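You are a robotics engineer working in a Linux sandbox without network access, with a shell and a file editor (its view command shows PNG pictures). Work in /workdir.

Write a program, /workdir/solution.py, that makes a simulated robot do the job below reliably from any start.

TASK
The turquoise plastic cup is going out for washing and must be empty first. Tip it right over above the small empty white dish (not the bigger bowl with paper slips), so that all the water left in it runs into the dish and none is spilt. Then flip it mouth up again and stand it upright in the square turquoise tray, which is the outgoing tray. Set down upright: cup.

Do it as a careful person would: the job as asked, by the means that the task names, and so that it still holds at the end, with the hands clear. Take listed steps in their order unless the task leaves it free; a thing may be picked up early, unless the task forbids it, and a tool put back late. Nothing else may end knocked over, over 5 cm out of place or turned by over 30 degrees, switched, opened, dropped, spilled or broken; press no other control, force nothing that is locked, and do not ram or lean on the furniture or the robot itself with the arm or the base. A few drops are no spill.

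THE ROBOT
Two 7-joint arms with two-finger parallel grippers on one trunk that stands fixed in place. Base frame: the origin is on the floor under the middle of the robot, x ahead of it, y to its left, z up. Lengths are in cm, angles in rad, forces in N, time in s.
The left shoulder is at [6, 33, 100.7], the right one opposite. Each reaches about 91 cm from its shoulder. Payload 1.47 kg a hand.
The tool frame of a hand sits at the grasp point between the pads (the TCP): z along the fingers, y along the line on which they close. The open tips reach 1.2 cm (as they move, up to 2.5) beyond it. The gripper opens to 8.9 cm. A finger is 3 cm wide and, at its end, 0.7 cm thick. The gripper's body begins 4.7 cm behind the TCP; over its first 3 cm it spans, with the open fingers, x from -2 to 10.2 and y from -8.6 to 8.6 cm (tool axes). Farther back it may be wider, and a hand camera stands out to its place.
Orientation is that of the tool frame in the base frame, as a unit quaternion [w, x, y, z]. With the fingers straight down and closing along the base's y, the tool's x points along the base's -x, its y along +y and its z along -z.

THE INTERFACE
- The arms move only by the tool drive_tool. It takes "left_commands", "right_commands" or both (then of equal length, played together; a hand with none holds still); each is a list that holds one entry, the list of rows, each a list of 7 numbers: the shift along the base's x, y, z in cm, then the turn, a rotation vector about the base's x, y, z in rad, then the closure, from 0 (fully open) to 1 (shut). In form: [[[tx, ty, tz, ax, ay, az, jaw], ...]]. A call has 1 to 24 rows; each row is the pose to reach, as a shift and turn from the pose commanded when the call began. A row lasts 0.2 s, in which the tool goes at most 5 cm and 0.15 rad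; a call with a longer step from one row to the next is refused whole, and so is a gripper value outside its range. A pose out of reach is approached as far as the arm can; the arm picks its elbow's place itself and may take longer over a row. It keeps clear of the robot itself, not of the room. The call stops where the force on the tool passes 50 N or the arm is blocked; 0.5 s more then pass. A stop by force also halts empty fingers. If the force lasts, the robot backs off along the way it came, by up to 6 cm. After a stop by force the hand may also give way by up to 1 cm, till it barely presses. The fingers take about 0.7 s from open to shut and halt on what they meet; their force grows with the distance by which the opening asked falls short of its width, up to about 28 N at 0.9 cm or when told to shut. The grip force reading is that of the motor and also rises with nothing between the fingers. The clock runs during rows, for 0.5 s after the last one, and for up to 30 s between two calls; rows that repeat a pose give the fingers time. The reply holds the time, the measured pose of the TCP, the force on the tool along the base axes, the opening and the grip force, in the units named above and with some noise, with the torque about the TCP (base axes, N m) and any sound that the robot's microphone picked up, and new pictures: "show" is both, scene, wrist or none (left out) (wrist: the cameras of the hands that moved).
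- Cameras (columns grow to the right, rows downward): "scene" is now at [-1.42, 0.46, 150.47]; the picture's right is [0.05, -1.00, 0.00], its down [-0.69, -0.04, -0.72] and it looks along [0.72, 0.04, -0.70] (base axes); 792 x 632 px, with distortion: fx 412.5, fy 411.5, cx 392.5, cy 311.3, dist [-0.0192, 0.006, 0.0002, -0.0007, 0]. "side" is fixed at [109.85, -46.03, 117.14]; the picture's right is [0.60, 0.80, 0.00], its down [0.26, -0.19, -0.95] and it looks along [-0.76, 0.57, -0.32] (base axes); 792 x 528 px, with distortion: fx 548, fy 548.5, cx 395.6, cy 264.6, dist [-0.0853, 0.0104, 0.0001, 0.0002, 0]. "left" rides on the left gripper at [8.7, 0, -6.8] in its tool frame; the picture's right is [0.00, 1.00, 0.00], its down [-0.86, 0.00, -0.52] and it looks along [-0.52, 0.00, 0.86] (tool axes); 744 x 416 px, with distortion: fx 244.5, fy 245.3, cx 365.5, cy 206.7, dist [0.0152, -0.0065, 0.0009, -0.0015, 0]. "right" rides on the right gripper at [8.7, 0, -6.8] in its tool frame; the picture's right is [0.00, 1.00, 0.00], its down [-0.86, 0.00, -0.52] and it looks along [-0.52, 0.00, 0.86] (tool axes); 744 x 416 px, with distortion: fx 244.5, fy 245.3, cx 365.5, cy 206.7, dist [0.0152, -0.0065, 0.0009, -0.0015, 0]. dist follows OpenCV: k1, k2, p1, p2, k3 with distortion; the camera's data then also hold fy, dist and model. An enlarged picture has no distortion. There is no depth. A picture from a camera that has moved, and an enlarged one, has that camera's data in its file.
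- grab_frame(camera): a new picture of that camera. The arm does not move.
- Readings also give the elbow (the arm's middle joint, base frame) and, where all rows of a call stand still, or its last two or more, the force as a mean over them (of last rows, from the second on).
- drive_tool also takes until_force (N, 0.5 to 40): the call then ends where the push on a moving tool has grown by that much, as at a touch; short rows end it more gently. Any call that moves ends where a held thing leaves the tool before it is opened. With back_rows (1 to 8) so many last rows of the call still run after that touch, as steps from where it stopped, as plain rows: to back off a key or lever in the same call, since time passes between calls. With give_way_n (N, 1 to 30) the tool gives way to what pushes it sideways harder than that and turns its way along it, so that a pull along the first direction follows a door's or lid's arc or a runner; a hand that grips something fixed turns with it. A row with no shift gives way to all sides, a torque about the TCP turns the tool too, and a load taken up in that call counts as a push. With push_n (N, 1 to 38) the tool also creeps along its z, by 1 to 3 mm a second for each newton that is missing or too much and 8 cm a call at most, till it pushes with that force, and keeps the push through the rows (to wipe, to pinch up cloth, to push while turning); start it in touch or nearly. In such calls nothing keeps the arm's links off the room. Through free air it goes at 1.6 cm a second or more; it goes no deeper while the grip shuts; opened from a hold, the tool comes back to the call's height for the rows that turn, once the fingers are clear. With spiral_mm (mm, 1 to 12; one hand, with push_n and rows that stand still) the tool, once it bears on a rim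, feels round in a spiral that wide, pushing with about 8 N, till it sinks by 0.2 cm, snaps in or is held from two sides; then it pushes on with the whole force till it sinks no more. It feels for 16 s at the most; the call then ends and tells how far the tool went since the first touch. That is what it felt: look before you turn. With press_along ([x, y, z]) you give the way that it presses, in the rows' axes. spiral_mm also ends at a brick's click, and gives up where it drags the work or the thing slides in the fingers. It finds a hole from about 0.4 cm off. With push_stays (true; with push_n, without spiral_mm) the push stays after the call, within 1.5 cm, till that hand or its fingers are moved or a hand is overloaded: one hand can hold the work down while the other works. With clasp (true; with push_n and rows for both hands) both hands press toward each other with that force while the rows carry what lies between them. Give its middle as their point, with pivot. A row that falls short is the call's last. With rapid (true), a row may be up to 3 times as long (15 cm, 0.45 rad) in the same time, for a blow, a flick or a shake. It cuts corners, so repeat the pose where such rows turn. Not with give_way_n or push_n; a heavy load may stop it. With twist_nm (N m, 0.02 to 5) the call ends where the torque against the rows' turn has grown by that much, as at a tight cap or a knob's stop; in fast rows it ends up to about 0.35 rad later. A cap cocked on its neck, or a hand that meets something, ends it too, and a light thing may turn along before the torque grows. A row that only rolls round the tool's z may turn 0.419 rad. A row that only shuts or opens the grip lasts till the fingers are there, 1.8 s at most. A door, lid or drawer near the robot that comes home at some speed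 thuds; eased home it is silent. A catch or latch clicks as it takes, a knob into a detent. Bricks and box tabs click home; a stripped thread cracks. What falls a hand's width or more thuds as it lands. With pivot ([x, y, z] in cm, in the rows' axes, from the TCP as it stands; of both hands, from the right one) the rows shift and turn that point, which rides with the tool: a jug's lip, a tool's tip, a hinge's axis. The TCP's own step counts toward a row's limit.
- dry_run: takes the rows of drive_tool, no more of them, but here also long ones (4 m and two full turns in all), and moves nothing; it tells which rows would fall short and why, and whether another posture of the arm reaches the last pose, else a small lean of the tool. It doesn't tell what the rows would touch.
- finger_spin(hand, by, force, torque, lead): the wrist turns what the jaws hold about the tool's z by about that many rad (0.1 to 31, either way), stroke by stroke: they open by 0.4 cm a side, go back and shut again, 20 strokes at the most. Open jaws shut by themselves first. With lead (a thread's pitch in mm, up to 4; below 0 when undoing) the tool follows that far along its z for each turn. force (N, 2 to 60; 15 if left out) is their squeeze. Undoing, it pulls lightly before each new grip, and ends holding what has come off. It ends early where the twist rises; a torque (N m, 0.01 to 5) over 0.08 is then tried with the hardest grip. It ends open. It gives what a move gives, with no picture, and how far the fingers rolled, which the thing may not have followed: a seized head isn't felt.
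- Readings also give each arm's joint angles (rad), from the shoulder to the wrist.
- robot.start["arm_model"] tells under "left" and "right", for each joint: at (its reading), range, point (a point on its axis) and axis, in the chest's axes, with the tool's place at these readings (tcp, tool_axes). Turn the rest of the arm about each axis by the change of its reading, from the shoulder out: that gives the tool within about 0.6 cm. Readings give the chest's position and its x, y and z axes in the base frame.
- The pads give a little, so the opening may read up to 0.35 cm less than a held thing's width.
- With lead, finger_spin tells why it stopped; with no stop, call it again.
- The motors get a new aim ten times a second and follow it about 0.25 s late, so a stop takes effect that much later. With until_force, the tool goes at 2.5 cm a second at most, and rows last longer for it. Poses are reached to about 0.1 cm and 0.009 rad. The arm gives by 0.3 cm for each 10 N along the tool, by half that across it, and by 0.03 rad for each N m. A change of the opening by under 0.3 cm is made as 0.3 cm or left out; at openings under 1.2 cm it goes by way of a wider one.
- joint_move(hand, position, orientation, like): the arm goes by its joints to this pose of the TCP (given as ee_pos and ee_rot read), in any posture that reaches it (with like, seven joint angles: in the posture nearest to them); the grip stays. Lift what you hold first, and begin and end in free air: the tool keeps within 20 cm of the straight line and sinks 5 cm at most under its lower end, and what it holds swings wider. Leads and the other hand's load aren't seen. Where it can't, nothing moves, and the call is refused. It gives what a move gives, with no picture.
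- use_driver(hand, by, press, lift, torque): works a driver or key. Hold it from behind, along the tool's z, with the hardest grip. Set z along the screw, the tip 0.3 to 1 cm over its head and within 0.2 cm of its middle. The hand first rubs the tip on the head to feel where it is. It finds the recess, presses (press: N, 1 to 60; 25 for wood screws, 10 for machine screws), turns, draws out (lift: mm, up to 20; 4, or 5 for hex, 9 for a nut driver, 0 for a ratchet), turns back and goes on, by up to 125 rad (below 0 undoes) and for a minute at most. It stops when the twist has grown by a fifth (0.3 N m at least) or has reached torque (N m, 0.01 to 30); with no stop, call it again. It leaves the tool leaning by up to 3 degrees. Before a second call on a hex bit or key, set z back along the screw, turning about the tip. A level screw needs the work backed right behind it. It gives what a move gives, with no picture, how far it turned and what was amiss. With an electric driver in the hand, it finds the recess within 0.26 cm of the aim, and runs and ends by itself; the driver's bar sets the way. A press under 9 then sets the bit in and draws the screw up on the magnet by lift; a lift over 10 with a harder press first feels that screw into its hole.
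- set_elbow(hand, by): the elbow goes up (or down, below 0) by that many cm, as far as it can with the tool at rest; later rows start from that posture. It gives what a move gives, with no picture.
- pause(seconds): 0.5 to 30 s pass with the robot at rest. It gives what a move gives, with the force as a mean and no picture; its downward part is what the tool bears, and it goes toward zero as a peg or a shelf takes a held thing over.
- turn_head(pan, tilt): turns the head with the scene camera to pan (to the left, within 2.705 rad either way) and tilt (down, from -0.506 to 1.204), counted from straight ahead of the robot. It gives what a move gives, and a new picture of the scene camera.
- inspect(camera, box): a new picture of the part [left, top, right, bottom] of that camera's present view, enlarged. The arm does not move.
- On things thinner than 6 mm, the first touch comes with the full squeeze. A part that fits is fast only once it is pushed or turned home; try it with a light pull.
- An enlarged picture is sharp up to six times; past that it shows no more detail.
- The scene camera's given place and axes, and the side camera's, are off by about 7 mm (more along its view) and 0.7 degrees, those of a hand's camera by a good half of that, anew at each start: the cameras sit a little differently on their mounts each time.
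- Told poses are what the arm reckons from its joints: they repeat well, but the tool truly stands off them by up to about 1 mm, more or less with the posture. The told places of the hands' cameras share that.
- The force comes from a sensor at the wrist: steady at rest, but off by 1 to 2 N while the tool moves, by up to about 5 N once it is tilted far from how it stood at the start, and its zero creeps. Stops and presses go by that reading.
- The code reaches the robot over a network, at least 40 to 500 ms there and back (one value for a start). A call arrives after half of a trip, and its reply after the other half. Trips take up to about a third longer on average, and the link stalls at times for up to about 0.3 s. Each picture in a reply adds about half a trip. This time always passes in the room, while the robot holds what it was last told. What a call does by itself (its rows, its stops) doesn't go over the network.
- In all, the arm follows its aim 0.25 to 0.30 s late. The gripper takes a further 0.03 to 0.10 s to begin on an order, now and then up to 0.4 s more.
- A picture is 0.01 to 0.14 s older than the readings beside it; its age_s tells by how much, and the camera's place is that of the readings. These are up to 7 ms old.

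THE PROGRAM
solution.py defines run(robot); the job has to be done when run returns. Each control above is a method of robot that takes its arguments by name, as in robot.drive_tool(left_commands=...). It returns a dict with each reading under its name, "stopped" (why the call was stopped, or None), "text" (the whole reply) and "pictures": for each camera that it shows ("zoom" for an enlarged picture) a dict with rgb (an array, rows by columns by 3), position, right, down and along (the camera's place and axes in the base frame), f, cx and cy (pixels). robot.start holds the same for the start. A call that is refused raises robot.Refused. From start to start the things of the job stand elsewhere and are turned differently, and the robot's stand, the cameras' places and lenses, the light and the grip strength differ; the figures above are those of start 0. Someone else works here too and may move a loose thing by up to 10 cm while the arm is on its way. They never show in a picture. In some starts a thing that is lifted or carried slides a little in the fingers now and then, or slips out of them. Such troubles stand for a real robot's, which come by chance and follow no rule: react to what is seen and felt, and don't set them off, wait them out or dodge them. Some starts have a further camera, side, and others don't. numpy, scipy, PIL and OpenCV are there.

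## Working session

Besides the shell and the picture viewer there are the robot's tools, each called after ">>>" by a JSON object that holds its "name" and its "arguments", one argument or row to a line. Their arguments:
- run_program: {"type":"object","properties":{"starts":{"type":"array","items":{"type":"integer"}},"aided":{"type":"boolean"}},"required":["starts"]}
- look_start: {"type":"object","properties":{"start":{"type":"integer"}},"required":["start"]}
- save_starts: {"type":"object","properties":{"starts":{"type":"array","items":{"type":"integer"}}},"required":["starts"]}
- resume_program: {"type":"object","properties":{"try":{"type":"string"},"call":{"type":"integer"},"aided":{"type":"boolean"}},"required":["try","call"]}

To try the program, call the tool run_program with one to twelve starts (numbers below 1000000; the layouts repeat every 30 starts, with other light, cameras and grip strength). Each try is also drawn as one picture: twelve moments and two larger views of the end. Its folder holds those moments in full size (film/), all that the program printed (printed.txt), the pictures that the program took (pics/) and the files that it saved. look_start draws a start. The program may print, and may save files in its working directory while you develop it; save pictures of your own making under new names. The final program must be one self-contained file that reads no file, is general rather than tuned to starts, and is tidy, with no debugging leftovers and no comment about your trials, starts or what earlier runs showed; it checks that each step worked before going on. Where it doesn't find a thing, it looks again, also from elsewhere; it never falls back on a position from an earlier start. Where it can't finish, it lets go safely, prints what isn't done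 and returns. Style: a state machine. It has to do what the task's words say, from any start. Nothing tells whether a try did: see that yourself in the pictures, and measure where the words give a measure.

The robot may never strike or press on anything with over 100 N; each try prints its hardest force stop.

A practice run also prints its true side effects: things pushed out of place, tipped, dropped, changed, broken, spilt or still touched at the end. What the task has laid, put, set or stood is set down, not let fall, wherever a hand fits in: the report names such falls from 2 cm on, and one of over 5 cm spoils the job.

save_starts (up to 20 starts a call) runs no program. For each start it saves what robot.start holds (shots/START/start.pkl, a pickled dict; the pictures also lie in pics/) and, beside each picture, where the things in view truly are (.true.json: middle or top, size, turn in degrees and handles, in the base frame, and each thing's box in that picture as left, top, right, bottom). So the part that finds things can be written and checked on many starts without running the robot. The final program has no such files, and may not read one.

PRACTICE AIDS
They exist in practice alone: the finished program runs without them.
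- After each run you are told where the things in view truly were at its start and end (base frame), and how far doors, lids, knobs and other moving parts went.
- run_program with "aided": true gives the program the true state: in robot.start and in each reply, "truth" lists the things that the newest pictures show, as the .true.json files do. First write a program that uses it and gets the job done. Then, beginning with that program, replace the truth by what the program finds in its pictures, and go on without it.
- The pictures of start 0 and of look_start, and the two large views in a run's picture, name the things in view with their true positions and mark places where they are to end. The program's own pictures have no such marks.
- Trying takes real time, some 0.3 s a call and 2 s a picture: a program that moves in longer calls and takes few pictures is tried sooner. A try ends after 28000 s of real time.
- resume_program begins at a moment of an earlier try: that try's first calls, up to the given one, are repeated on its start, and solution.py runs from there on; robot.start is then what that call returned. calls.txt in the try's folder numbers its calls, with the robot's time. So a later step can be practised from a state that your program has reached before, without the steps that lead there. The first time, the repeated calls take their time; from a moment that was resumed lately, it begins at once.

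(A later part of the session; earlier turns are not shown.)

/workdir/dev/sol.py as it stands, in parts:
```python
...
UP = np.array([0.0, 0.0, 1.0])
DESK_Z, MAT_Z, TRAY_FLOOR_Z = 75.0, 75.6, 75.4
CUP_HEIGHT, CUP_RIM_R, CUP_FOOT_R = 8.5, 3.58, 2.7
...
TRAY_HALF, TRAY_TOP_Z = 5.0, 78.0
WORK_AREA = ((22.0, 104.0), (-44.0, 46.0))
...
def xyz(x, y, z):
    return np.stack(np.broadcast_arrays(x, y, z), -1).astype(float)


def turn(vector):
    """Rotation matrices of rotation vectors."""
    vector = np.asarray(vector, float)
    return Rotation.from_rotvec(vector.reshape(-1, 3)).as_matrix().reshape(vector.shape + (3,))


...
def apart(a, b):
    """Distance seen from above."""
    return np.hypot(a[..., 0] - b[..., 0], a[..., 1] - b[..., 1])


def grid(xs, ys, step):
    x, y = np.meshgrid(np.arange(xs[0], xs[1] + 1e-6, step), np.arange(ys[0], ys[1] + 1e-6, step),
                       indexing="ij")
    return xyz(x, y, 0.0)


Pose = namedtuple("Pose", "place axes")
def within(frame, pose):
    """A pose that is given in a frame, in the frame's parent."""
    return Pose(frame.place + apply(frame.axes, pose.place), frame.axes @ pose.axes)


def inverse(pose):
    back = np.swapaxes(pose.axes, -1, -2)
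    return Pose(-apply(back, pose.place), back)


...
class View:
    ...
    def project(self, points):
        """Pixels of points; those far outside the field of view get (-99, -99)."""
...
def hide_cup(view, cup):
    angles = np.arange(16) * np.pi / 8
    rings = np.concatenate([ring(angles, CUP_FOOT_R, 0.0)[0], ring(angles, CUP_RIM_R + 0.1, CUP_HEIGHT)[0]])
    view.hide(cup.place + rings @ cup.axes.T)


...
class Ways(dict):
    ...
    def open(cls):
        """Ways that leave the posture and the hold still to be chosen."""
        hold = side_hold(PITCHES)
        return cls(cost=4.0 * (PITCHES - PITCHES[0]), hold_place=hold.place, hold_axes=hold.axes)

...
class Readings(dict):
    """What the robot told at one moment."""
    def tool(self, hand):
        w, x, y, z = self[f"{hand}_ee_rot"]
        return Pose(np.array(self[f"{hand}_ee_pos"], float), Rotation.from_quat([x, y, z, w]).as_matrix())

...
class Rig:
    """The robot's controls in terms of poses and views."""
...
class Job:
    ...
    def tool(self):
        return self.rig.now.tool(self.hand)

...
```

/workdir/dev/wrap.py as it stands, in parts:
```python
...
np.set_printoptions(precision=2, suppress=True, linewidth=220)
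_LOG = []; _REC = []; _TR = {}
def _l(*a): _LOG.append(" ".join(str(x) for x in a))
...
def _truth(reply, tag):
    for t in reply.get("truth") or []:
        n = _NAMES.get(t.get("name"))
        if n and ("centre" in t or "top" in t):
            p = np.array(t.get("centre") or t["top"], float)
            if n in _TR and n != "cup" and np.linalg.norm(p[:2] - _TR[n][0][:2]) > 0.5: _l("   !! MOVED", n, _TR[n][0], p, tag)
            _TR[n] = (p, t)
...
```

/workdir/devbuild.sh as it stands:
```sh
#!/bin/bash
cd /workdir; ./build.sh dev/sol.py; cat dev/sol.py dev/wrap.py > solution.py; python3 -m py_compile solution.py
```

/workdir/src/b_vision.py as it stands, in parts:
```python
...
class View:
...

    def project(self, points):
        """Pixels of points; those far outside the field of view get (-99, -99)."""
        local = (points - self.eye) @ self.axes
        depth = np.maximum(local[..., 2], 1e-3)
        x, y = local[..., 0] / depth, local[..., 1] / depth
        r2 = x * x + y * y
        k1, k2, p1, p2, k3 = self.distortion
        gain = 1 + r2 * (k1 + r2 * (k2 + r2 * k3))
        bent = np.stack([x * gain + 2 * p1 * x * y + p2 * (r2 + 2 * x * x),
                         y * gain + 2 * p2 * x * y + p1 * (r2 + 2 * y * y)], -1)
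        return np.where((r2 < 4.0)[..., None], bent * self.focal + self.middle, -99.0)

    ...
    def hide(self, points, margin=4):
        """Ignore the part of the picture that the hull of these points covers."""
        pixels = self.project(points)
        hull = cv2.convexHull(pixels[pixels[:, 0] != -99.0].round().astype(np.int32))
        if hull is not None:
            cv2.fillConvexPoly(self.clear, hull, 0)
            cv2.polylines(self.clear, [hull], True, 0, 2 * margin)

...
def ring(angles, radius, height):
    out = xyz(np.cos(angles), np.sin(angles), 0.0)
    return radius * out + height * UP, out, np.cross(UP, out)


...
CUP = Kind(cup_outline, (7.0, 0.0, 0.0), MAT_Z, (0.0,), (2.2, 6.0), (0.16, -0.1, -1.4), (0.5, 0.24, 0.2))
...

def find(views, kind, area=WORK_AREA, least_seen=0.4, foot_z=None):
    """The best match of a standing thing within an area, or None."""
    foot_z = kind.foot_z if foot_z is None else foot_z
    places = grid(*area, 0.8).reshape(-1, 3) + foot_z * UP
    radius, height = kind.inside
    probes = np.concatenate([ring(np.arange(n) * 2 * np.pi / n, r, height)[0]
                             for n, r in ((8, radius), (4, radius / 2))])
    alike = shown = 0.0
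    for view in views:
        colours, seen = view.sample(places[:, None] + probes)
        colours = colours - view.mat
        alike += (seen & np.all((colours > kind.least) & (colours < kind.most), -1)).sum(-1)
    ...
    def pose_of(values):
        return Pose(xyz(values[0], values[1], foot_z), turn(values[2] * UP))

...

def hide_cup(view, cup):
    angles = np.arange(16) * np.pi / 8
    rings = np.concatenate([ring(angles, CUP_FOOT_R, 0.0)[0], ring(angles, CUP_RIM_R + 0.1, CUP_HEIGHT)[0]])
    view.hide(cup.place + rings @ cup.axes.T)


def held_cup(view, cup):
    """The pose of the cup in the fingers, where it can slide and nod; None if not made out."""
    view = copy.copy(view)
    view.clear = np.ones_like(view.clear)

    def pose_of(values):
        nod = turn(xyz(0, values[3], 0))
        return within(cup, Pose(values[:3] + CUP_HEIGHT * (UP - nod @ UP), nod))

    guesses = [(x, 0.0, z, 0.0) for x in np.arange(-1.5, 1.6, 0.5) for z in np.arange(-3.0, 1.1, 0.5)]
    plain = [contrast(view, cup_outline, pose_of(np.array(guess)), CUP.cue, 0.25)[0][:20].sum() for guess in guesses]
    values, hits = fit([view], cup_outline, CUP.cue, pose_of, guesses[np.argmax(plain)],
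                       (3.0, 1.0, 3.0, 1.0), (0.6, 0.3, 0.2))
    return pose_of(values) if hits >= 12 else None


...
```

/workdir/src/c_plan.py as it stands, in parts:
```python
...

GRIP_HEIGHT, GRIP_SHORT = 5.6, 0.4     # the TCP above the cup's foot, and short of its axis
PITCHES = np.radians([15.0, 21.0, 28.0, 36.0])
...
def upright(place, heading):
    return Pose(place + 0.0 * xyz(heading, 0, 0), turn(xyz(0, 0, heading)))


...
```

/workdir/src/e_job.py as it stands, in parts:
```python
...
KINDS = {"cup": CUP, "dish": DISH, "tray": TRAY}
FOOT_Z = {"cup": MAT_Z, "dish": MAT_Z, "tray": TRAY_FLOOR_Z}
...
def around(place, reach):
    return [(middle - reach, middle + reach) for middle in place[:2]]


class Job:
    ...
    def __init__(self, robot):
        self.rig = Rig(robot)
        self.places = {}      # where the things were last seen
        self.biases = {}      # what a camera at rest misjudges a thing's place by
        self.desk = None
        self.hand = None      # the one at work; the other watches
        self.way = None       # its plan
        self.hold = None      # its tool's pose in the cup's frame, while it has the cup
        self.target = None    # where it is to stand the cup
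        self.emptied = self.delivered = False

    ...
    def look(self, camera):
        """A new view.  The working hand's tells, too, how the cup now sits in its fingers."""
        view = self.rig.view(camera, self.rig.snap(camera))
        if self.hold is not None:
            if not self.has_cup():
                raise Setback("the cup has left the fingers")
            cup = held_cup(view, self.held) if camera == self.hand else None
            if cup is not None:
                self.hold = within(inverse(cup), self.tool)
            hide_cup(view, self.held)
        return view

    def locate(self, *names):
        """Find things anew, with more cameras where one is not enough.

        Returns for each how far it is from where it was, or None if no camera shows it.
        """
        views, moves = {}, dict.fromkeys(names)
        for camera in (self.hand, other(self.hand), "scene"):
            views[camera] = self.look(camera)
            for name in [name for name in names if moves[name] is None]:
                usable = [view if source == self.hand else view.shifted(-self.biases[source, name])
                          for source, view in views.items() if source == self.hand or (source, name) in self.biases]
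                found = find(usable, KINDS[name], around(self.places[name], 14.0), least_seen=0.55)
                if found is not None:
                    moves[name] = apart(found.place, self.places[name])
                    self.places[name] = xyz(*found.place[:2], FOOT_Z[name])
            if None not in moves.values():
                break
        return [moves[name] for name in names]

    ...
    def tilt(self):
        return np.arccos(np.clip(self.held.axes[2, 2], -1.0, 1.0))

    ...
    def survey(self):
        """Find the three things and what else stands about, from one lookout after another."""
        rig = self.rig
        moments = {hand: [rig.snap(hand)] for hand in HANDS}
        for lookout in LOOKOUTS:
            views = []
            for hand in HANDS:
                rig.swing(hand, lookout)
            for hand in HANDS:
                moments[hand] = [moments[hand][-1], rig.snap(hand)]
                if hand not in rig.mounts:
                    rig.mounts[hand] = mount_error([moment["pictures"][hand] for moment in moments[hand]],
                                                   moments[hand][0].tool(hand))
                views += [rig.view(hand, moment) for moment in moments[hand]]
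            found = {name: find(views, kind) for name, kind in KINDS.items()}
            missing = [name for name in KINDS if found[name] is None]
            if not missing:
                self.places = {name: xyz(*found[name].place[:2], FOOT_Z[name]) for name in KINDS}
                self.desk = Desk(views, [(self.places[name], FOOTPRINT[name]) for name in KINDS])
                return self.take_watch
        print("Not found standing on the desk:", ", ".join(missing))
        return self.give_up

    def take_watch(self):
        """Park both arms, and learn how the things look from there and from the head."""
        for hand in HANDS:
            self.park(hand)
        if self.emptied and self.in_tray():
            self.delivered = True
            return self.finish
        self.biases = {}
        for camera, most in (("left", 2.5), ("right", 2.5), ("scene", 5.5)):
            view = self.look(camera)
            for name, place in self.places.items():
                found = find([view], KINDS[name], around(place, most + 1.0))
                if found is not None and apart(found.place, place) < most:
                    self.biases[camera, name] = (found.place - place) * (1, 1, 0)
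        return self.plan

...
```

```bash
cd /workdir && cut -c1-260 runs/006_start0/log.txt | head -90
```

```text
SURVEY
      joint_move left t 3.4 [61.17, 17.59, 107.84] [ 0.26  0.35  0.02  1.27 -0.01  1.52 -2.86] w 8.9 0.0 F [-0.1, -0.1, 0.0] 
      joint_move right t 5.2 [61.19, -17.77, 107.85] [ 0.25  0.36  0.02  1.26 -0.01  1.53 -2.86] w 8.9 0.2 F [-0.1, 0.0, 0.1] 
   places cup [ 0.23 -0.35] dish [-0.38 -0.17] tray [-0.31 -0.21] {'left': array([-0.4 ,  0.14,  0.23,  0.  ]), 'right': array([ 0.69,  0.05, -0.43,  0.  ])}
TAKE_WATCH
      joint_move left t 15.8 [36.99, 31.47, 117.25] [-0.19 -0.85  0.02  2.28  0.3   1.33  2.43] w 8.9 0.0 F [0.0, 0.2, 0.2] 
      joint_move right t 22.7 [36.98, -31.49, 117.23] [-0.18 -0.85  0.02  2.28  0.3   1.34  2.43] w 8.9 0.0 F [0.1, -0.7, -0.4] 
   places cup [ 0.23 -0.35] dish [-0.38 -0.17] tray [-0.31 -0.21] {('left', 'cup'): array([-1.02,  0.21]), ('left', 'dish'): array([-0.01,  0.17]), ('left', 'tray'): array([-0.36,  0.17]), ('right', 'cup'): array([0.72, 0.17]), ('right', 'dish'): array([ 1.05,
PLAN
   way right cpu 8.4 cost 3.68 pitch 21 grasp_heading 13 pour_heading 30 put_heading -23 side -1.0 aim [0. 0.] entry [ 0.72  0.23 -0.12  1.87 -1.92  0.36  2.11] before [ 0.74  0.23 -0.08  2.4  -1.83  0.99  2.61]
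APPROACH
      joint_move right t 35.1 [58.08, -31.58, 117.72] [ 0.23 -0.3  -0.02  2.07 -0.79  0.84  2.26] w 8.9 0.0 F [-0.2, -0.2, 0.3] 
      joint_move right t 37.5 [62.58, 4.59, 105.02] [ 0.67  0.23 -0.06  1.87 -1.91  0.37  2.08] w 8.9 0.1 F [1.0, -1.1, 0.3] 
   locate ['right', 'left'] cup moved 0.37 at [70.95  6.87] err [ 0.05 -0.03]; dish moved 0.03 at [52.04 17.85] err [-0.36 -0.15]; tray moved 0.03 at [ 54.82 -16.02] err [-0.28 -0.22];
      drive_tool right t 40.9 [62.38, 4.73, 84.39] [ 0.68  0.59  0.    1.9  -2.42  0.65  2.71] w 8.9 0.0 F [1.1, -1.2, 0.3] 
   locate ['right'] cup moved 0.21 at [71.15  6.82] err [ 0.25 -0.08];
      drive_tool right t 42.4 [62.58, 4.83, 84.42] [ 0.67  0.59  0.    1.89 -2.42  0.64  2.7 ] w 8.9 0.1 F [1.1, -1.2, 0.4] 
      drive_tool right t 45.3 [70.78, 6.75, 81.21] [ 0.62  0.88 -0.02  1.5  -2.4   0.53  2.62] w 8.9 0.0 F [0.8, -1.0, 0.4] 
GRASP
   locate ['right'] cup moved 0.11 at [71.18  6.72] err [ 0.28 -0.18];
      drive_tool right t 46.8 [70.77, 6.66, 81.26] [ 0.61  0.87 -0.02  1.5  -2.4   0.52  2.63] w 8.9 0.1 F [1.0, -1.0, 0.5] 
      drive_tool right t 48.6 [70.78, 6.66, 81.28] [ 0.61  0.87 -0.02  1.5  -2.41  0.52  2.63] w 6.78 28.0 F [1.1, 0.0, 2.6] 
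LIFT
      drive_tool right t 51.1 [70.72, 6.61, 87.01] [ 0.63  0.76 -0.05  1.53 -2.31  0.45  2.53] w 6.78 27.9 F [1.0, -1.2, -0.4] 
ROUTE
   locate ['right', 'left'] dish moved 0.03 at [52.01 17.84] err [-0.39 -0.16];
   hold [-0.3   0.19  5.37] pitch 18.1 err [-0.01 -0.22  0.27] {'yaw': -40.0, 'tilt': 0, 'foot_top_z': [81.3, 89.9]}
   way right cpu 0.4 cost 3.99 pitch 18 pour_heading 18 put_heading -35 side -1.0 aim [0. 0.] before [ 0.81  0.35 -0.08  2.26 -1.59  1.16  2.59]
CARRY_TO_DISH
      drive_tool right t 56.2 [52.49, 15.52, 86.12] [ 0.9   0.56  0.06  1.93 -2.22  0.8   2.58] w 6.78 27.6 F [1.3, -1.3, -0.3] 
   locate ['right', 'left'] dish moved 0.05 at [51.98 17.88] err [-0.42 -0.12];
   hold [-0.28  0.19  5.39] pitch 18.0 err [ 0.01 -0.18  0.28] {'yaw': -35.0, 'tilt': 3, 'foot_top_z': [80.2, 89.2]}
POUR
      drive_tool right t 62.4 [54.91, 13.11, 87.76] [ 1.06  0.58 -0.15  1.99 -2.37  0.95  1.66] w 6.69 25.2 F [1.6, -1.5, -0.1] 
      drive_tool right t 67.8 [52.76, 16.19, 89.29] [ 1.31  0.75 -0.3   1.94 -2.3   1.26  0.81] w 6.69 24.4 F [2.5, -0.8, 1.4] 
      drive_tool right t 70.8 [51.58, 18.22, 93.98] [ 1.48  0.78 -0.45  1.9  -2.23  1.32 -0.2 ] w 6.69 24.9 F [3.2, -0.9, 1.3] 
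      pause right t 74.5 [51.6, 18.19, 93.96] [ 1.48  0.78 -0.45  1.9  -2.23  1.32 -0.19] w 6.69 24.0 F [3.2, -1.3, 1.1] 
TURN_UP
      drive_tool right t 79.9 [54.86, 13.1, 87.87] [ 1.06  0.58 -0.15  1.99 -2.37  0.95  1.62] w 6.69 24.2 F [1.7, -1.2, 0.4] 
      drive_tool right t 83.2 [52.47, 15.47, 85.98] [ 0.89  0.57  0.07  1.93 -2.22  0.81  2.59] w 6.56 27.2 F [1.4, -1.3, 0.1] 
ROUTE
   locate ['right', 'left'] tray moved 0.25 at [ 54.72 -15.79] err [-0.38  0.01];
   hold [-0.47  0.18  4.44] pitch 18.3 err [ 0.17 -0.16  0.19] {'yaw': -34.0, 'tilt': 0, 'foot_top_z': [81.3, 89.9]}
HAND_OVER
      drive_tool right t 88.9 [56.55, -0.79, 86.01] [ 0.83  0.42 -0.04  2.17 -2.08  0.91  2.65] w 6.56 26.2 F [0.6, -1.0, 0.2] 
   way right cpu 2.5 cost 1.59 pitch 18 put_heading -2 before [ 0.81  0.42 -0.02  2.17 -2.08  0.92  2.65]
SET_DOWN
      drive_tool right t 90.6 [56.54, -0.79, 84.52] [ 0.83  0.46 -0.03  2.16 -2.1   0.94  2.69] w 6.56 26.8 F [0.7, -1.0, 0.3] 
      drive_tool right t 94.2 [56.57, -0.76, 80.29] [ 0.82  0.58 -0.02  2.13 -2.14  0.99  2.77] w 6.56 27.0 F [0.7, -0.9, 0.7] stopped in row 14 (right hand): the force on the tool changed by as much as was asked; the commanded pose now lies on the row's line,
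RELEASE
      drive_tool right t 95.8 [56.57, -0.76, 80.29] [ 0.82  0.58 -0.02  2.13 -2.14  0.99  2.77] w 8.9 0.1 F [0.8, -0.9, 0.8] 
      drive_tool right t 98.3 [47.93, -0.54, 83.02] [ 0.92  0.39  0.06  2.35 -1.99  1.09  2.75] w 8.9 0.0 F [0.6, -0.9, 0.7] 
      drive_tool right t 100.9 [47.92, -0.59, 104.96] [ 0.86 -0.15  0.08  2.35 -1.66  0.9   2.14] w 8.9 0.2 F [0.6, -0.7, 0.6] 
CHECK
   locate ['right'] cup moved 0.26 at [56.9  -0.72] err [-0.    0.08]; tray moved 0.42 at [ 55.13 -15.88] err [ 0.03 -0.08];
START_OVER
      joint_move right t 103.4 [46.84, -29.03, 109.84] [ 0.32 -0.5   0.07  2.32 -0.68  1.11  2.29] w 8.9 0.0 F [-0.5, 0.1, 0.5] 
      joint_move right t 105.4 [36.94, -31.5, 117.25] [-0.18 -0.85  0.02  2.28  0.3   1.34  2.44] w 8.9 0.0 F [0.4, -0.8, -0.3] 
PLAN
   way left cpu 3.7 cost 2.19 pitch 21 grasp_heading -40 put_heading -51 entry [ 0.54 -0.13 -0.16  2.65 -0.49 -0.62  0.28] before [ 0.57  0.64 -0.08  2.33 -0.22 -1.04  0.09]
APPROACH
      joint_move left t 111.3 [54.21, 27.85, 111.1] [ 0.15 -0.49 -0.04  2.47 -0.07  0.36  1.34] w 8.9 0.1 F [-0.3, 0.3, 0.0] 
      joint_move left t 113.5 [50.08, 4.87, 104.97] [ 0.54 -0.13 -0.15  2.66 -0.48 -0.62  0.27] w 8.9 0.0 F [0.1, 0.1, 0.3] 
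   locate ['left', 'right'] cup moved 0.56 at [57.42 -0.93] err [ 0.52 -0.13]; dish moved 0.08 at [52.04 17.82] err [-0.36 -0.18]; tray moved 0.59 at [ 55.71 -16.04] err [ 0.61 -0.24];
      drive_tool left t 116.9 [50.67, 4.72, 84.42] [ 0.56  0.65 -0.12  2.55 -0.26 -1.28  0.06] w 8.9 0.0 F [-0.3, 0.3, 0.2] 
   locate ['left'] cup moved 0.12 at [57.35 -1.03] err [ 0.45 -0.23];
      drive_tool left t 118.5 [50.57, 4.51, 84.48] [ 0.56  0.65 -0.11  2.55 -0.23 -1.28  0.06] w 8.9 0.1 F [-0.2, 0.4, 0.4] 
      drive_tool left t 121.2 [57.02, -0.74, 81.23] [ 0.57  0.84 -0.07  2.22 -0.19 -1.14  0.07] w 8.9 0.1 F [-0.1, 0.4, 0.2] 
GRASP
   locate ['left', 'right'] cup moved 0.35 at [57.   -0.96] err [ 0.1  -0.16];
      drive_tool left t 123.2 [56.72, -0.75, 81.16] [ 0.57  0.83 -0.07  2.23 -0.19 -1.14  0.07] w 8.9 0.1 F [-0.3, 0.5, 0.5] 
      drive_tool left t 124.9 [56.73, -0.75, 81.17] [ 0.57  0.83 -0.07  2.23 -0.19 -1.14  0.07] w 6.88 28.1 F [-0.4, 0.6, 0.5] 
LIFT
      drive_tool left t 127.5 [56.65, -0.7, 87.06] [ 0.56  0.64 -0.07  2.33 -0.21 -1.03  0.09] w 6.88 27.6 F [-0.3, 0.6, 0.0] 
ROUTE
   locate ['left'] tray moved 0.23 at [ 55.5  -15.92] err [ 0.4  -0.12];
   hold [-0.4   0.18  5.33] pitch 19.9 err [ 0.12 -0.18  0.27] {'yaw': -55.0, 'tilt': 0, 'foot_top_z': [81.5, 90.0]}
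   way left cpu 0.2 cost 2.52 pitch 20 put_heading -47 before [ 0.74  0.79  0.01  2.01 -0.08 -0.88  0.02]
CARRY_TO_TRAY
      drive_tool left t 130.4 [55.36, -15.54, 86.84] [ 0.76  0.79 -0.01  2.   -0.07 -0.88  0.03] w 6.88 27.5 F [0.0, 0.4, 0.2] 
   locate ['left', 'right'] tray moved 0.70 at [ 54.82 -16.02] err [-0.28 -0.22];
   hold [-0.43  0.14  5.37] pitch 23.1 err [ 0.21 -0.19  0.25] {'yaw': -62.0, 'tilt': 2, 'foot_top_z': [81.2, 89.9]}
SET_DOWN
      drive_tool left t 132.8 [54.7, -15.6, 85.33] [ 0.77  0.79 -0.01  2.02 -0.07 -0.83  0.03] w 6.88 27.5 F [-0.1, 0.4, 0.2] 
      drive_tool left t 136.5 [54.6, -15.68, 81.08] [ 0.77  0.91 -0.    1.96 -0.06 -0.89  0.02] w 6.88 27.7 F [0.3, 0.1, 0.9] stopped in row 15 (left hand): the force on the tool changed by as much as was asked; the commanded pose now lies on the row's line, a
RELEASE
      drive_tool left t 138.3 [54.6, -15.58, 81.09] [ 0.77  0.91 -0.    1.96 -0.06 -0.9   0.02] w 8.9 0.0 F [-0.2, 0.6, 0.3] 
      drive_tool left t 140.8 [48.88, -9.6, 84.56] [ 0.76  0.68 -0.01  2.33 -0.07 -1.04  0.01] w 8.9 0.1 F [-0.4, 0.6, 0.0] 
      drive_tool left t 143.4 [48.89, -9.58, 105.04] [ 0.7   0.07  0.03  2.39 -0.15 -0.49  0.1 ] w 8.9 0.1 F [-0.4, 0.5, 0.4] 
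CHECK
```

```bash
cd /workdir && cut -c1-200 runs/006_start0/log.txt | tail -n +90 | grep -v "^      " | head -50
```

```text
CHECK
   locate ['left'] cup moved 2.77 at [ 53.08 -13.93] err [-1.42  1.87]; tray moved 0.71 at [ 55.51 -16.15] err [ 0.41 -0.35];
START_OVER
PLAN
   way left cpu 3.9 cost 2.86 pitch 15 grasp_heading -75 put_heading -75 entry [ 0.56  0.   -0.07  2.21  1.84  0.81 -2.21] before [ 0.62  0.54 -0.02  1.98  2.2   0.88 -2.62]
APPROACH
   locate ['left', 'right'] cup moved 3.02 at [ 54.88 -16.36] err [ 0.38 -0.56]; dish moved 0.02 at [52.02 17.83] err [-0.38 -0.17]; tray moved 0.18 at [ 55.44 -16.32] err [ 0.34 -0.52];
START_OVER
PLAN
   way left cpu 3.6 cost 2.83 pitch 15 grasp_heading -27 put_heading -27 entry [ 0.73  0.01  0.19  2.17 -2.18  0.53  2.37] before [ 0.72  0.58  0.17  1.92 -2.54  0.77  2.69]
APPROACH
   locate ['left', 'right'] cup moved 2.70 at [ 52.66 -14.82] err [-1.84  0.98]; dish moved 0.05 at [51.98 17.8 ] err [-0.42 -0.2 ]; tray moved 0.56 at [ 55.81 -15.9 ] err [ 0.71 -0.1 ];
START_OVER
PLAN
   way left cpu 3.6 cost 2.84 pitch 15 grasp_heading -16 put_heading -14 entry [ 1.12  0.01 -0.04  2.2  -1.84  0.81  2.21] before [ 1.04  0.55 -0.08  1.96 -2.18  0.84  2.64]
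APPROACH
   locate ['left', 'right', 'scene'] cup moved 1.65 at [ 53.17 -16.39] err [-1.33 -0.59]; dish moved None at [51.98 17.8 ] err [-0.42 -0.2 ]; tray moved 0.23 at [ 55.88 -15.67] err [0.78 0.13];
   locate ['left'] cup moved 2.00 at [ 55.11 -15.94] err [ 0.61 -0.14];
GRASP
   locate ['left', 'right'] cup moved 0.77 at [ 54.45 -16.32] err [-0.05 -0.52];
LIFT
ROUTE
   locate ['left', 'right'] tray moved 1.20 at [ 54.78 -16.16] err [-0.32 -0.36];
   hold [-0.74  0.2   5.5 ] pitch 16.6 err [ 0.29 -0.16  0.3 ] {'yaw': -67.0, 'tilt': 0, 'foot_top_z': [81.3, 89.9]}
   way left cpu 0.3 cost 2.01 pitch 17 put_heading -19 before [ 0.95  0.58 -0.03  1.89 -2.27  0.76  2.64]
CARRY_TO_TRAY
   locate ['left', 'right'] tray moved 0.05 at [ 54.8  -16.11] err [-0.3  -0.31];
   hold [-0.74  0.21  5.54] pitch 17.6 err [ 0.23 -0.09  0.26] {'yaw': -71.0, 'tilt': 1, 'foot_top_z': [81.0, 89.8]}
SET_DOWN
RELEASE
CHECK
   locate ['left'] cup moved 2.73 at [ 52.43 -14.96] err [-1.87  1.04]; tray moved 1.04 at [ 55.8  -15.81] err [ 0.7  -0.01];
START_OVER
PLAN
   way left cpu 3.6 cost 2.84 pitch 15 grasp_heading -16 put_heading -14 entry [ 1.12  0.01 -0.04  2.2  -1.84  0.81  2.21] before [ 1.04  0.55 -0.07  1.96 -2.18  0.85  2.64]
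APPROACH
   locate ['left', 'right'] cup moved 1.04 at [ 52.85 -15.92] err [-1.45  0.08]; dish moved 1.18 at [52.98 18.43] err [0.58 0.43]; tray moved 0.15 at [ 55.92 -15.72] err [0.82 0.08];
   locate ['left'] cup moved 2.10 at [ 54.94 -16.15] err [ 0.64 -0.15];
START_OVER
PLAN
   way left cpu 3.6 cost 2.85 pitch 15 grasp_heading -63 put_heading -62 entry [ 0.93  0.01 -0.27  2.17  2.18  0.53 -2.37] before [ 0.92  0.58 -0.24  1.93  2.55  0.79 -2.66]
APPROACH
   locate ['left', 'right'] cup moved 12.76 at [ 42.29 -14.53] err [-12.01   1.47]; dish moved 1.17 at [51.99 17.8 ] err [-0.41 -0.2 ]; tray moved 0.74 at [ 55.45 -16.3 ] err [ 0.35 -0.5 ];
START_OVER
PLAN
   way left cpu 3.6 cost 2.19 pitch 21 grasp_heading -59 put_heading -51 entry [ 0.71 -0.17 -0.02  2.69 -0.54 -0.63  0.32] before [ 0.79  0.62  0.05  2.38 -0.2  -1.06 -0.  ]
APPROACH
   locate ['left', 'right'] cup moved 11.02 at [ 53.17 -16.23] err [-1.13 -0.23]; dish moved 0.02 at [52.   17.78] err [-0.4  -0.22]; tray moved 0.48 at [ 55.86 -16.05] err [ 0.76 -0.25];
START_OVER
PLAN
```

View /workdir/runs/006_start0/film.png

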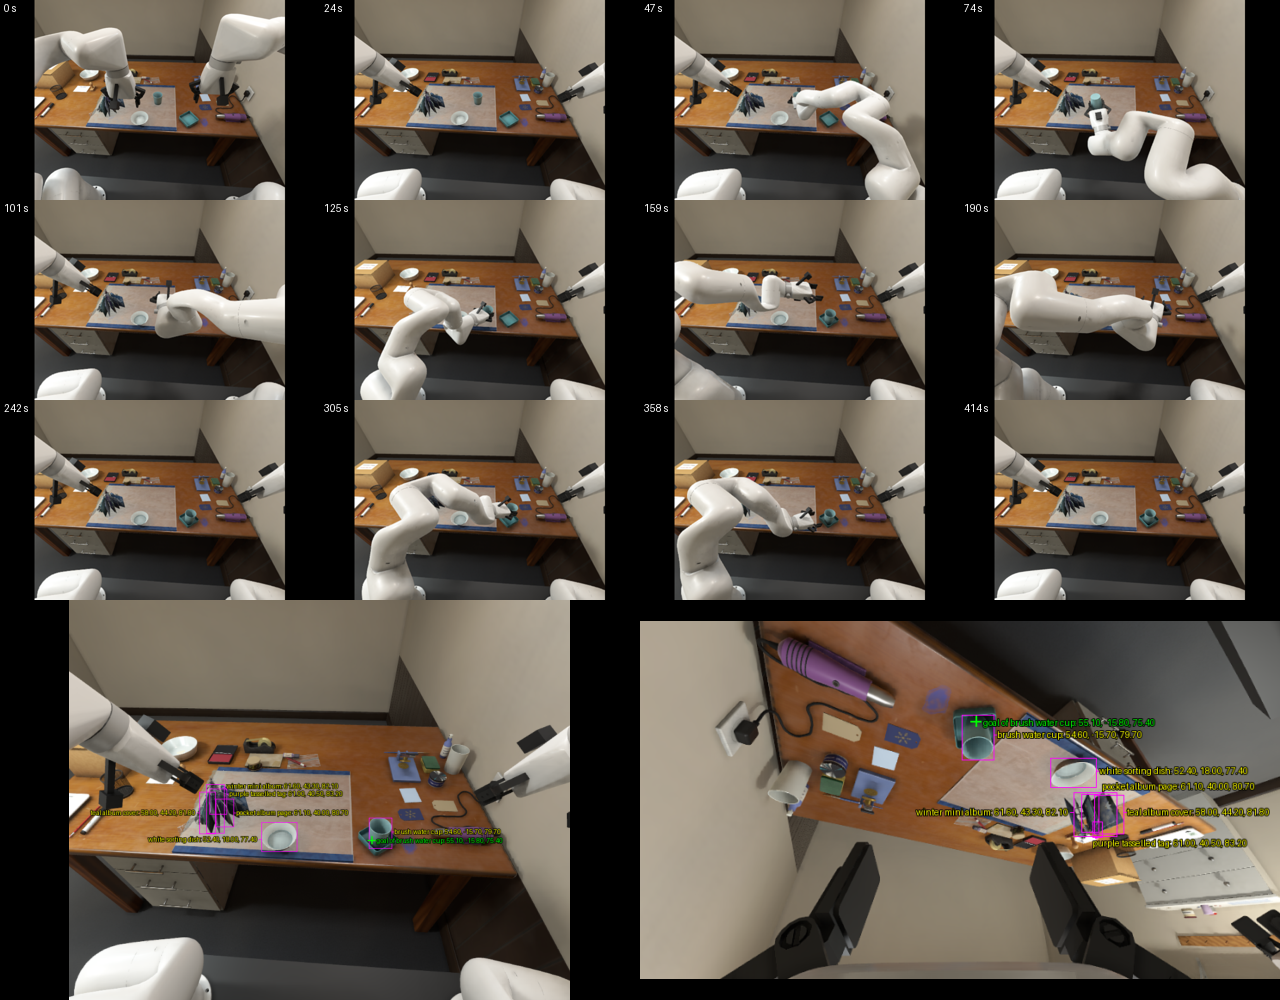

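```bash
cd /workdir && cat > dev/rec.py <<'E'
import sys,pickle,glob,time; sys.path.insert(0,'/workdir/dev'); sys.path.insert(0,'/workdir')
from sol import *
import sol
np.set_printoptions(precision=2,suppress=True,linewidth=220)
class Fake:
    def __init__(s,start): s.start=start
class _U(pickle.Unpickler):
    def find_class(s,m,n):
        return getattr(sol,n) if n in('Pose','Readings','Ways') else super().find_class(m,n)
def load(run):
    d=_U(open(f'/workdir/runs/{run}/rec.pkl','rb')).load(); rig=Rig(Fake(d['start'])); rig.mounts=d['rec'][-1]['mounts']
    for r in d['rec']:
        r['now']=Readings(r['now']); r['hold']=r['hold'] and Pose(*r['hold'])
    return rig,d
def view(rig,r):
    v=rig.view(r['camera'],r['now']); v.rgb=r['now']['pictures'][r['camera']]['rgb']
    if r['hold'] is not None: hide_cup(v,within(r['now'].tool(r['hand']),inverse(r['hold'])))
    return v
def tpos(r,n):
    t=r['truth'][n]; return np.array(t.get('centre') or t['top'],float)
def crop(v,p,half=60,scale=3,img=None):
    u=v.project(np.array(p,float)).round().astype(int); im=np.pad(v.rgb if img is None else img,((300,300),(300,300),(0,0)))
    u=np.clip(u,-200,[v.rgb.shape[1]+200,v.rgb.shape[0]+200])+300
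    return cv2.resize(im[u[1]-half:u[1]+half,u[0]-half:u[0]+half],None,fx=scale,fy=scale,interpolation=cv2.INTER_CUBIC)
def sheet(ims,n,f='/workdir/pics/a.png'):
    ims=list(ims)+[ims[0]*0]*(-len(ims)%n)
    cv2.imwrite(f,np.vstack([np.hstack(ims[i:i+n]) for i in range(0,len(ims),n)])[...,::-1])
E
cat > dev/t20.py <<'E'
from rec import *
rig,d=load('006_start0'); ims=[];im2=[]
for i,r in enumerate(d['rec']):
    if 'cup' in r['truth'] and apart(tpos(r,'cup'),tpos(r,'tray'))<2 and r['hold'] is None and len(ims)<6:
        v=view(rig,r); print(i,r['state'],r['camera'],v.mat)
        if i in (23,25,27,28): continue
        ims.append(crop(v,tpos(r,'cup'),55,2)); t=np.clip((v.colours[...,0]-v.mat[0]+.2)*255,0,255).astype(np.uint8)
        im2.append(crop(v,tpos(r,'cup'),55,2,cv2.applyColorMap(t,cv2.COLORMAP_JET)[...,::-1]))
sheet(ims+im2,len(ims))
E
python3 dev/t20.py
```

```text
27 check left [-0.13 -0.11  4.95]
28 approach left [-0.12 -0.1   4.94]
29 approach right [-0.15 -0.12  5.12]
30 approach left [-0.13 -0.12  4.95]
31 approach right [-0.16 -0.13  5.08]
32 approach left [-0.12 -0.11  4.91]
33 approach right [-0.16 -0.13  5.09]
34 approach scene [-0.11 -0.11  4.94]
```

View /workdir/pics/a.png

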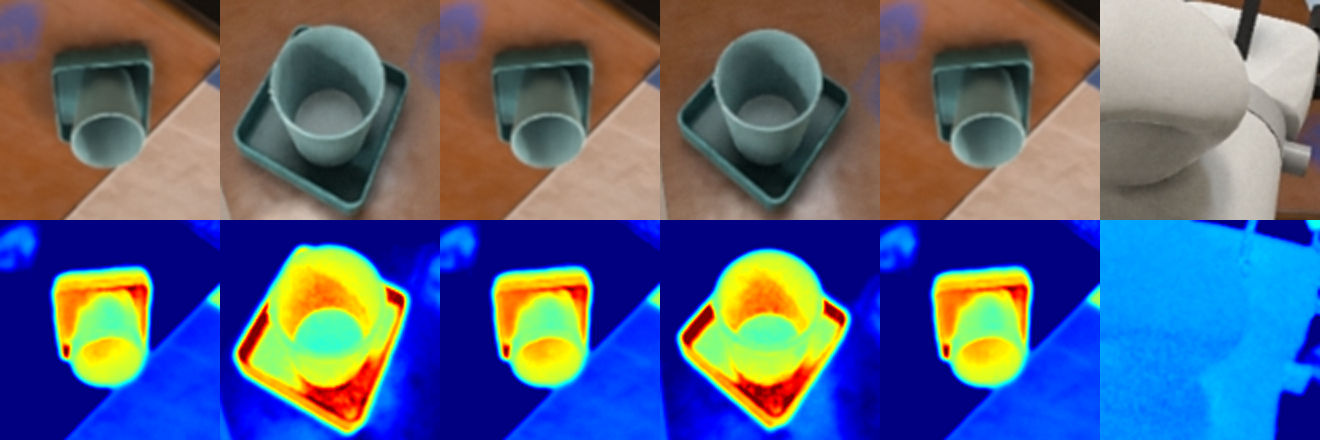

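```bash
cd /workdir && python3 - <<'E'
s=open('src/b_vision.py').read()
a=s.index('def hide_cup('); b=s.index('def held_cup(')
s=s[:a]+'''def cup_hull(cup):
    angles = np.arange(16) * np.pi / 8
    rings = np.concatenate([ring(angles, CUP_FOOT_R, 0.0)[0], ring(angles, CUP_RIM_R + 0.1, CUP_HEIGHT)[0]])
    return cup.place + rings @ cup.axes.T


def tray_hull(tray):
    corners = itertools.product((-TRAY_HALF, TRAY_HALF), (-TRAY_HALF, TRAY_HALF), (DESK_Z, TRAY_TOP_Z))
    return tray.place * (1, 1, 0) + np.array(list(corners)) @ tray.axes.T


'''+s[b:]
s=s.replace('''    def project(self, points):''','''    def without(self, hull):
        view = copy.copy(self)
        view.clear = self.clear.copy()
        view.hide(hull, 2)
        return view

    def project(self, points):''')
s=s.replace('''def find(views, kind, area=WORK_AREA, least_seen=0.4, foot_z=None):
    """The best match of a standing thing within an area, or None."""
    foot_z = kind.foot_z if foot_z is None else foot_z
    places = grid(*area, 0.8).reshape(-1, 3) + foot_z * UP''','''def find(views, kind, area=WORK_AREA, least_seen=0.4):
    """The best match of a standing thing within an area, or None."""
    places = grid(*area, 0.8).reshape(-1, 3) + kind.foot_z * UP''').replace("xyz(values[0], values[1], foot_z)","xyz(values[0], values[1], kind.foot_z)")
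open('src/b_vision.py','w').write(s)
s=open('src/e_job.py').read()
s=s.replace("hide_cup(view, self.held)","view.hide(cup_hull(self.held))")
s=s.replace('''        self.biases = {} ''','''        self.tray_axes = None
        self.biases = {} ''',1)
s=s.replace('''    def locate(self, *names):''','''    def search(self, name, views, area=WORK_AREA, least_seen=0.4):
        """Look for one thing, with what could be mistaken for it or stand before it left out."""
        if name == "cup" and "tray" in self.places:
            views = [view.without(tray_hull(Pose(self.places["tray"], self.tray_axes))) for view in views]
        elif name != "cup" and "cup" in self.places and self.hold is None:
            views = [view.without(cup_hull(upright(self.places["cup"], 0.0))) for view in views]
        return find(views, KINDS[name], area, least_seen)

    def note(self, name, found):
        self.places[name] = xyz(*found.place[:2], FOOT_Z[name])
        if name == "tray":
            self.tray_axes = found.axes

    def locate(self, *names):''')
s=s.replace('''found = find(usable, KINDS[name], around(self.places[name], 14.0), least_seen=0.55)''','''found = self.search(name, usable, around(self.places[name], 14.0), 0.55)''')
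s=s.replace('''                    self.places[name] = xyz(*found.place[:2], FOOT_Z[name])
            if None''','''                    self.note(name, found)
            if None''')
s=s.replace('''            found = {name: find(views, kind) for name, kind in KINDS.items()}
            missing = [name for name in KINDS if found[name] is None]
            if not missing:
                self.places = {name: xyz(*found[name].place[:2], FOOT_Z[name]) for name in KINDS}
''','''            self.places = {}
            for name in ("tray", "cup", "dish"):
                found = self.search(name, views)
                if found is not None:
                    self.note(name, found)
            missing = [name for name in KINDS if name not in self.places]
            if not missing:
''')
s=s.replace("found = find([view], KINDS[name], around(place, most + 1.0))","found = self.search(name, [view], around(place, most + 1.0))")
s=s.replace("GRIP_HEIGHT, GRIP_SHORT = 5.6","GRIP_HEIGHT, GRIP_SHORT = 5.9")
open('src/e_job.py','w').write(s)
s=open('src/c_plan.py').read()
s=s.replace("GRIP_HEIGHT, GRIP_SHORT = 5.6","GRIP_HEIGHT, GRIP_SHORT = 6.0")
open('src/c_plan.py','w').write(s)
s=open('dev/rec.py').read()
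s=s.replace("hide_cup(v,within(r['now'].tool(r['hand']),inverse(r['hold'])))","v.hide(cup_hull(within(r['now'].tool(r['hand']),inverse(r['hold']))))")
open('dev/rec.py','w').write(s)
s=open('dev/wrap.py').read()
s=s.replace('''    return r
Rig.call = _call2''','''        if _SLIDE and job.state_name in ("pour", "turn_up") and now.get("truth") is not None:
            q = self.robot.grab_frame(camera=h); _truth(q, "x"); t = now.tool(h); c = _TR["cup"]
            _l("   cup in tool", (c[0] - t.place) @ t.axes, "tilt true", c[1].get("tilt"), "est %.0f" % np.degrees(job.tilt()), {a: b for a, b in c[1].items() if a not in ("name", "box", "size", "centre", "yaw", "tilt")})
    return r
Rig.call = _call2''').replace("_LOG = [];","_SLIDE = True; _LOG = [];")
open('dev/wrap.py','w').write(s)
E
./devbuild.sh; cat > dev/t21.py <<'E'
from rec import *
rig,d=load('006_start0')
R=d['rec']
for i,r in enumerate(R):
    if r['state'] in('check','approach') and apart(tpos(r,'cup'),tpos(r,'tray'))<2 and r['camera']=='left':
        tray=Pose(tpos(r,'tray'),turn(np.radians(-144)*UP)); o=[]
        for idx in ([i],[29],[i,29]):
            vs=[view(rig,R[k]).without(tray_hull(tray)) for k in idx]
            for ls in (.3,.55):
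                f=find(vs,CUP,around(tray.place,14),ls); o.append(f and np.r_[f.place[:2]-tpos(r,'cup')[:2],f.score])
        print(i,*o)
E
python3 dev/t21.py
```

```text
27 None None [ 0.58 -0.43  0.9 ] [ 0.58 -0.43  0.83] [ 0.56 -0.42  0.93] [ 0.56 -0.42  0.93]
28 [-0.24 -3.8   0.58] [-0.24 -3.8   0.58] [ 0.58 -0.43  0.9 ] [ 0.58 -0.43  0.83] [ 0.51 -0.48  0.93] [ 0.51 -0.48  0.93]
30 None None [ 0.58 -0.43  0.9 ] [ 0.58 -0.43  0.83] [ 0.62 -0.32  0.93] [ 0.62 -0.32  0.93]
32 None None [ 0.58 -0.43  0.9 ] [ 0.58 -0.43  0.83] [ 0.69 -0.16  0.93] [ 0.69 -0.16  0.93]
35 [ 0.62 -0.12  0.91] [ 0.62 -0.12  0.91] [ 0.58 -0.43  0.9 ] [ 0.58 -0.43  0.83] [ 0.65 -0.31  0.95] [ 0.65 -0.31  0.95]
42 None None [ 0.78 -0.23  0.9 ] [ 0.78 -0.23  0.83] [ 0.82 -0.16  0.92] [ 0.82 -0.16  0.92]
43 None None [ 0.78 -0.23  0.9 ] [ 0.78 -0.23  0.83] [ 0.81 -0.16  0.94] [ 0.81 -0.16  0.94]
45 [ 0.67 -0.22  0.91] [ 0.67 -0.22  0.91] [ 0.78 -0.23  0.9 ] [ 0.78 -0.23  0.83] [ 0.74 -0.27  0.95] [ 0.74 -0.27  0.95]
46 [-12.07  -1.6    0.6 ] [-0.15 -4.25  0.53] [ 0.78 -0.23  0.9 ] [ 0.78 -0.23  0.83] [ 0.68 -0.28  0.93] [ 0.68 -0.28  0.93]
48 [ 0.74 -0.38  0.88] [ 0.74 -0.38  0.64] [ 0.78 -0.23  0.9 ] [ 0.78 -0.23  0.83] [ 0.76 -0.3   0.94] [ 0.76 -0.3   0.94]
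50 None None [ 0.78 -0.23  0.9 ] [ 0.78 -0.23  0.83] [ 0.7  -0.29  0.93] [ 0.7  -0.29  0.93]
52 [ 0.3  -0.39  0.91] [ 0.3  -0.39  0.91] [ 0.78 -0.23  0.9 ] [ 0.78 -0.23  0.83] [ 0.43 -0.36  0.94] [ 0.43 -0.36  0.94]
61 None None [ 0.58 -0.73  0.9 ] [ 0.58 -0.73  0.83] [ 0.56 -0.73  0.93] [ 0.56 -0.73  0.93]
62 [-0.46 -3.76  0.58] [-0.46 -3.76  0.58] [ 0.58 -0.73  0.9 ] [ 0.58 -0.73  0.83] [ 0.48 -0.71  0.93] [ 0.48 -0.71  0.93]
64 [-12.21   5.48   0.57] None [ 0.58 -0.73  0.9 ] [ 0.58 -0.73  0.83] [ 0.54 -0.68  0.93] [ 0.54 -0.68  0.93]
66 [ 0.37 -0.51  0.91] [ 0.37 -0.51  0.91] [ 0.58 -0.73  0.9 ] [ 0.58 -0.73  0.83] [ 0.53 -0.69  0.94] [ 0.53 -0.69  0.94]
76 [-12.18   5.37   0.55] [-12.18   5.37   0.51] [ 0.48 -0.53  0.9 ] [ 0.48 -0.53  0.83] [ 0.47 -0.51  0.93] [ 0.47 -0.51  0.93]
77 [-0.46 -3.54  0.58] [-0.46 -3.54  0.58] [ 0.48 -0.53  0.9 ] [ 0.48 -0.53  0.83] [ 0.44 -0.53  0.93] [ 0.44 -0.53  0.93]
```

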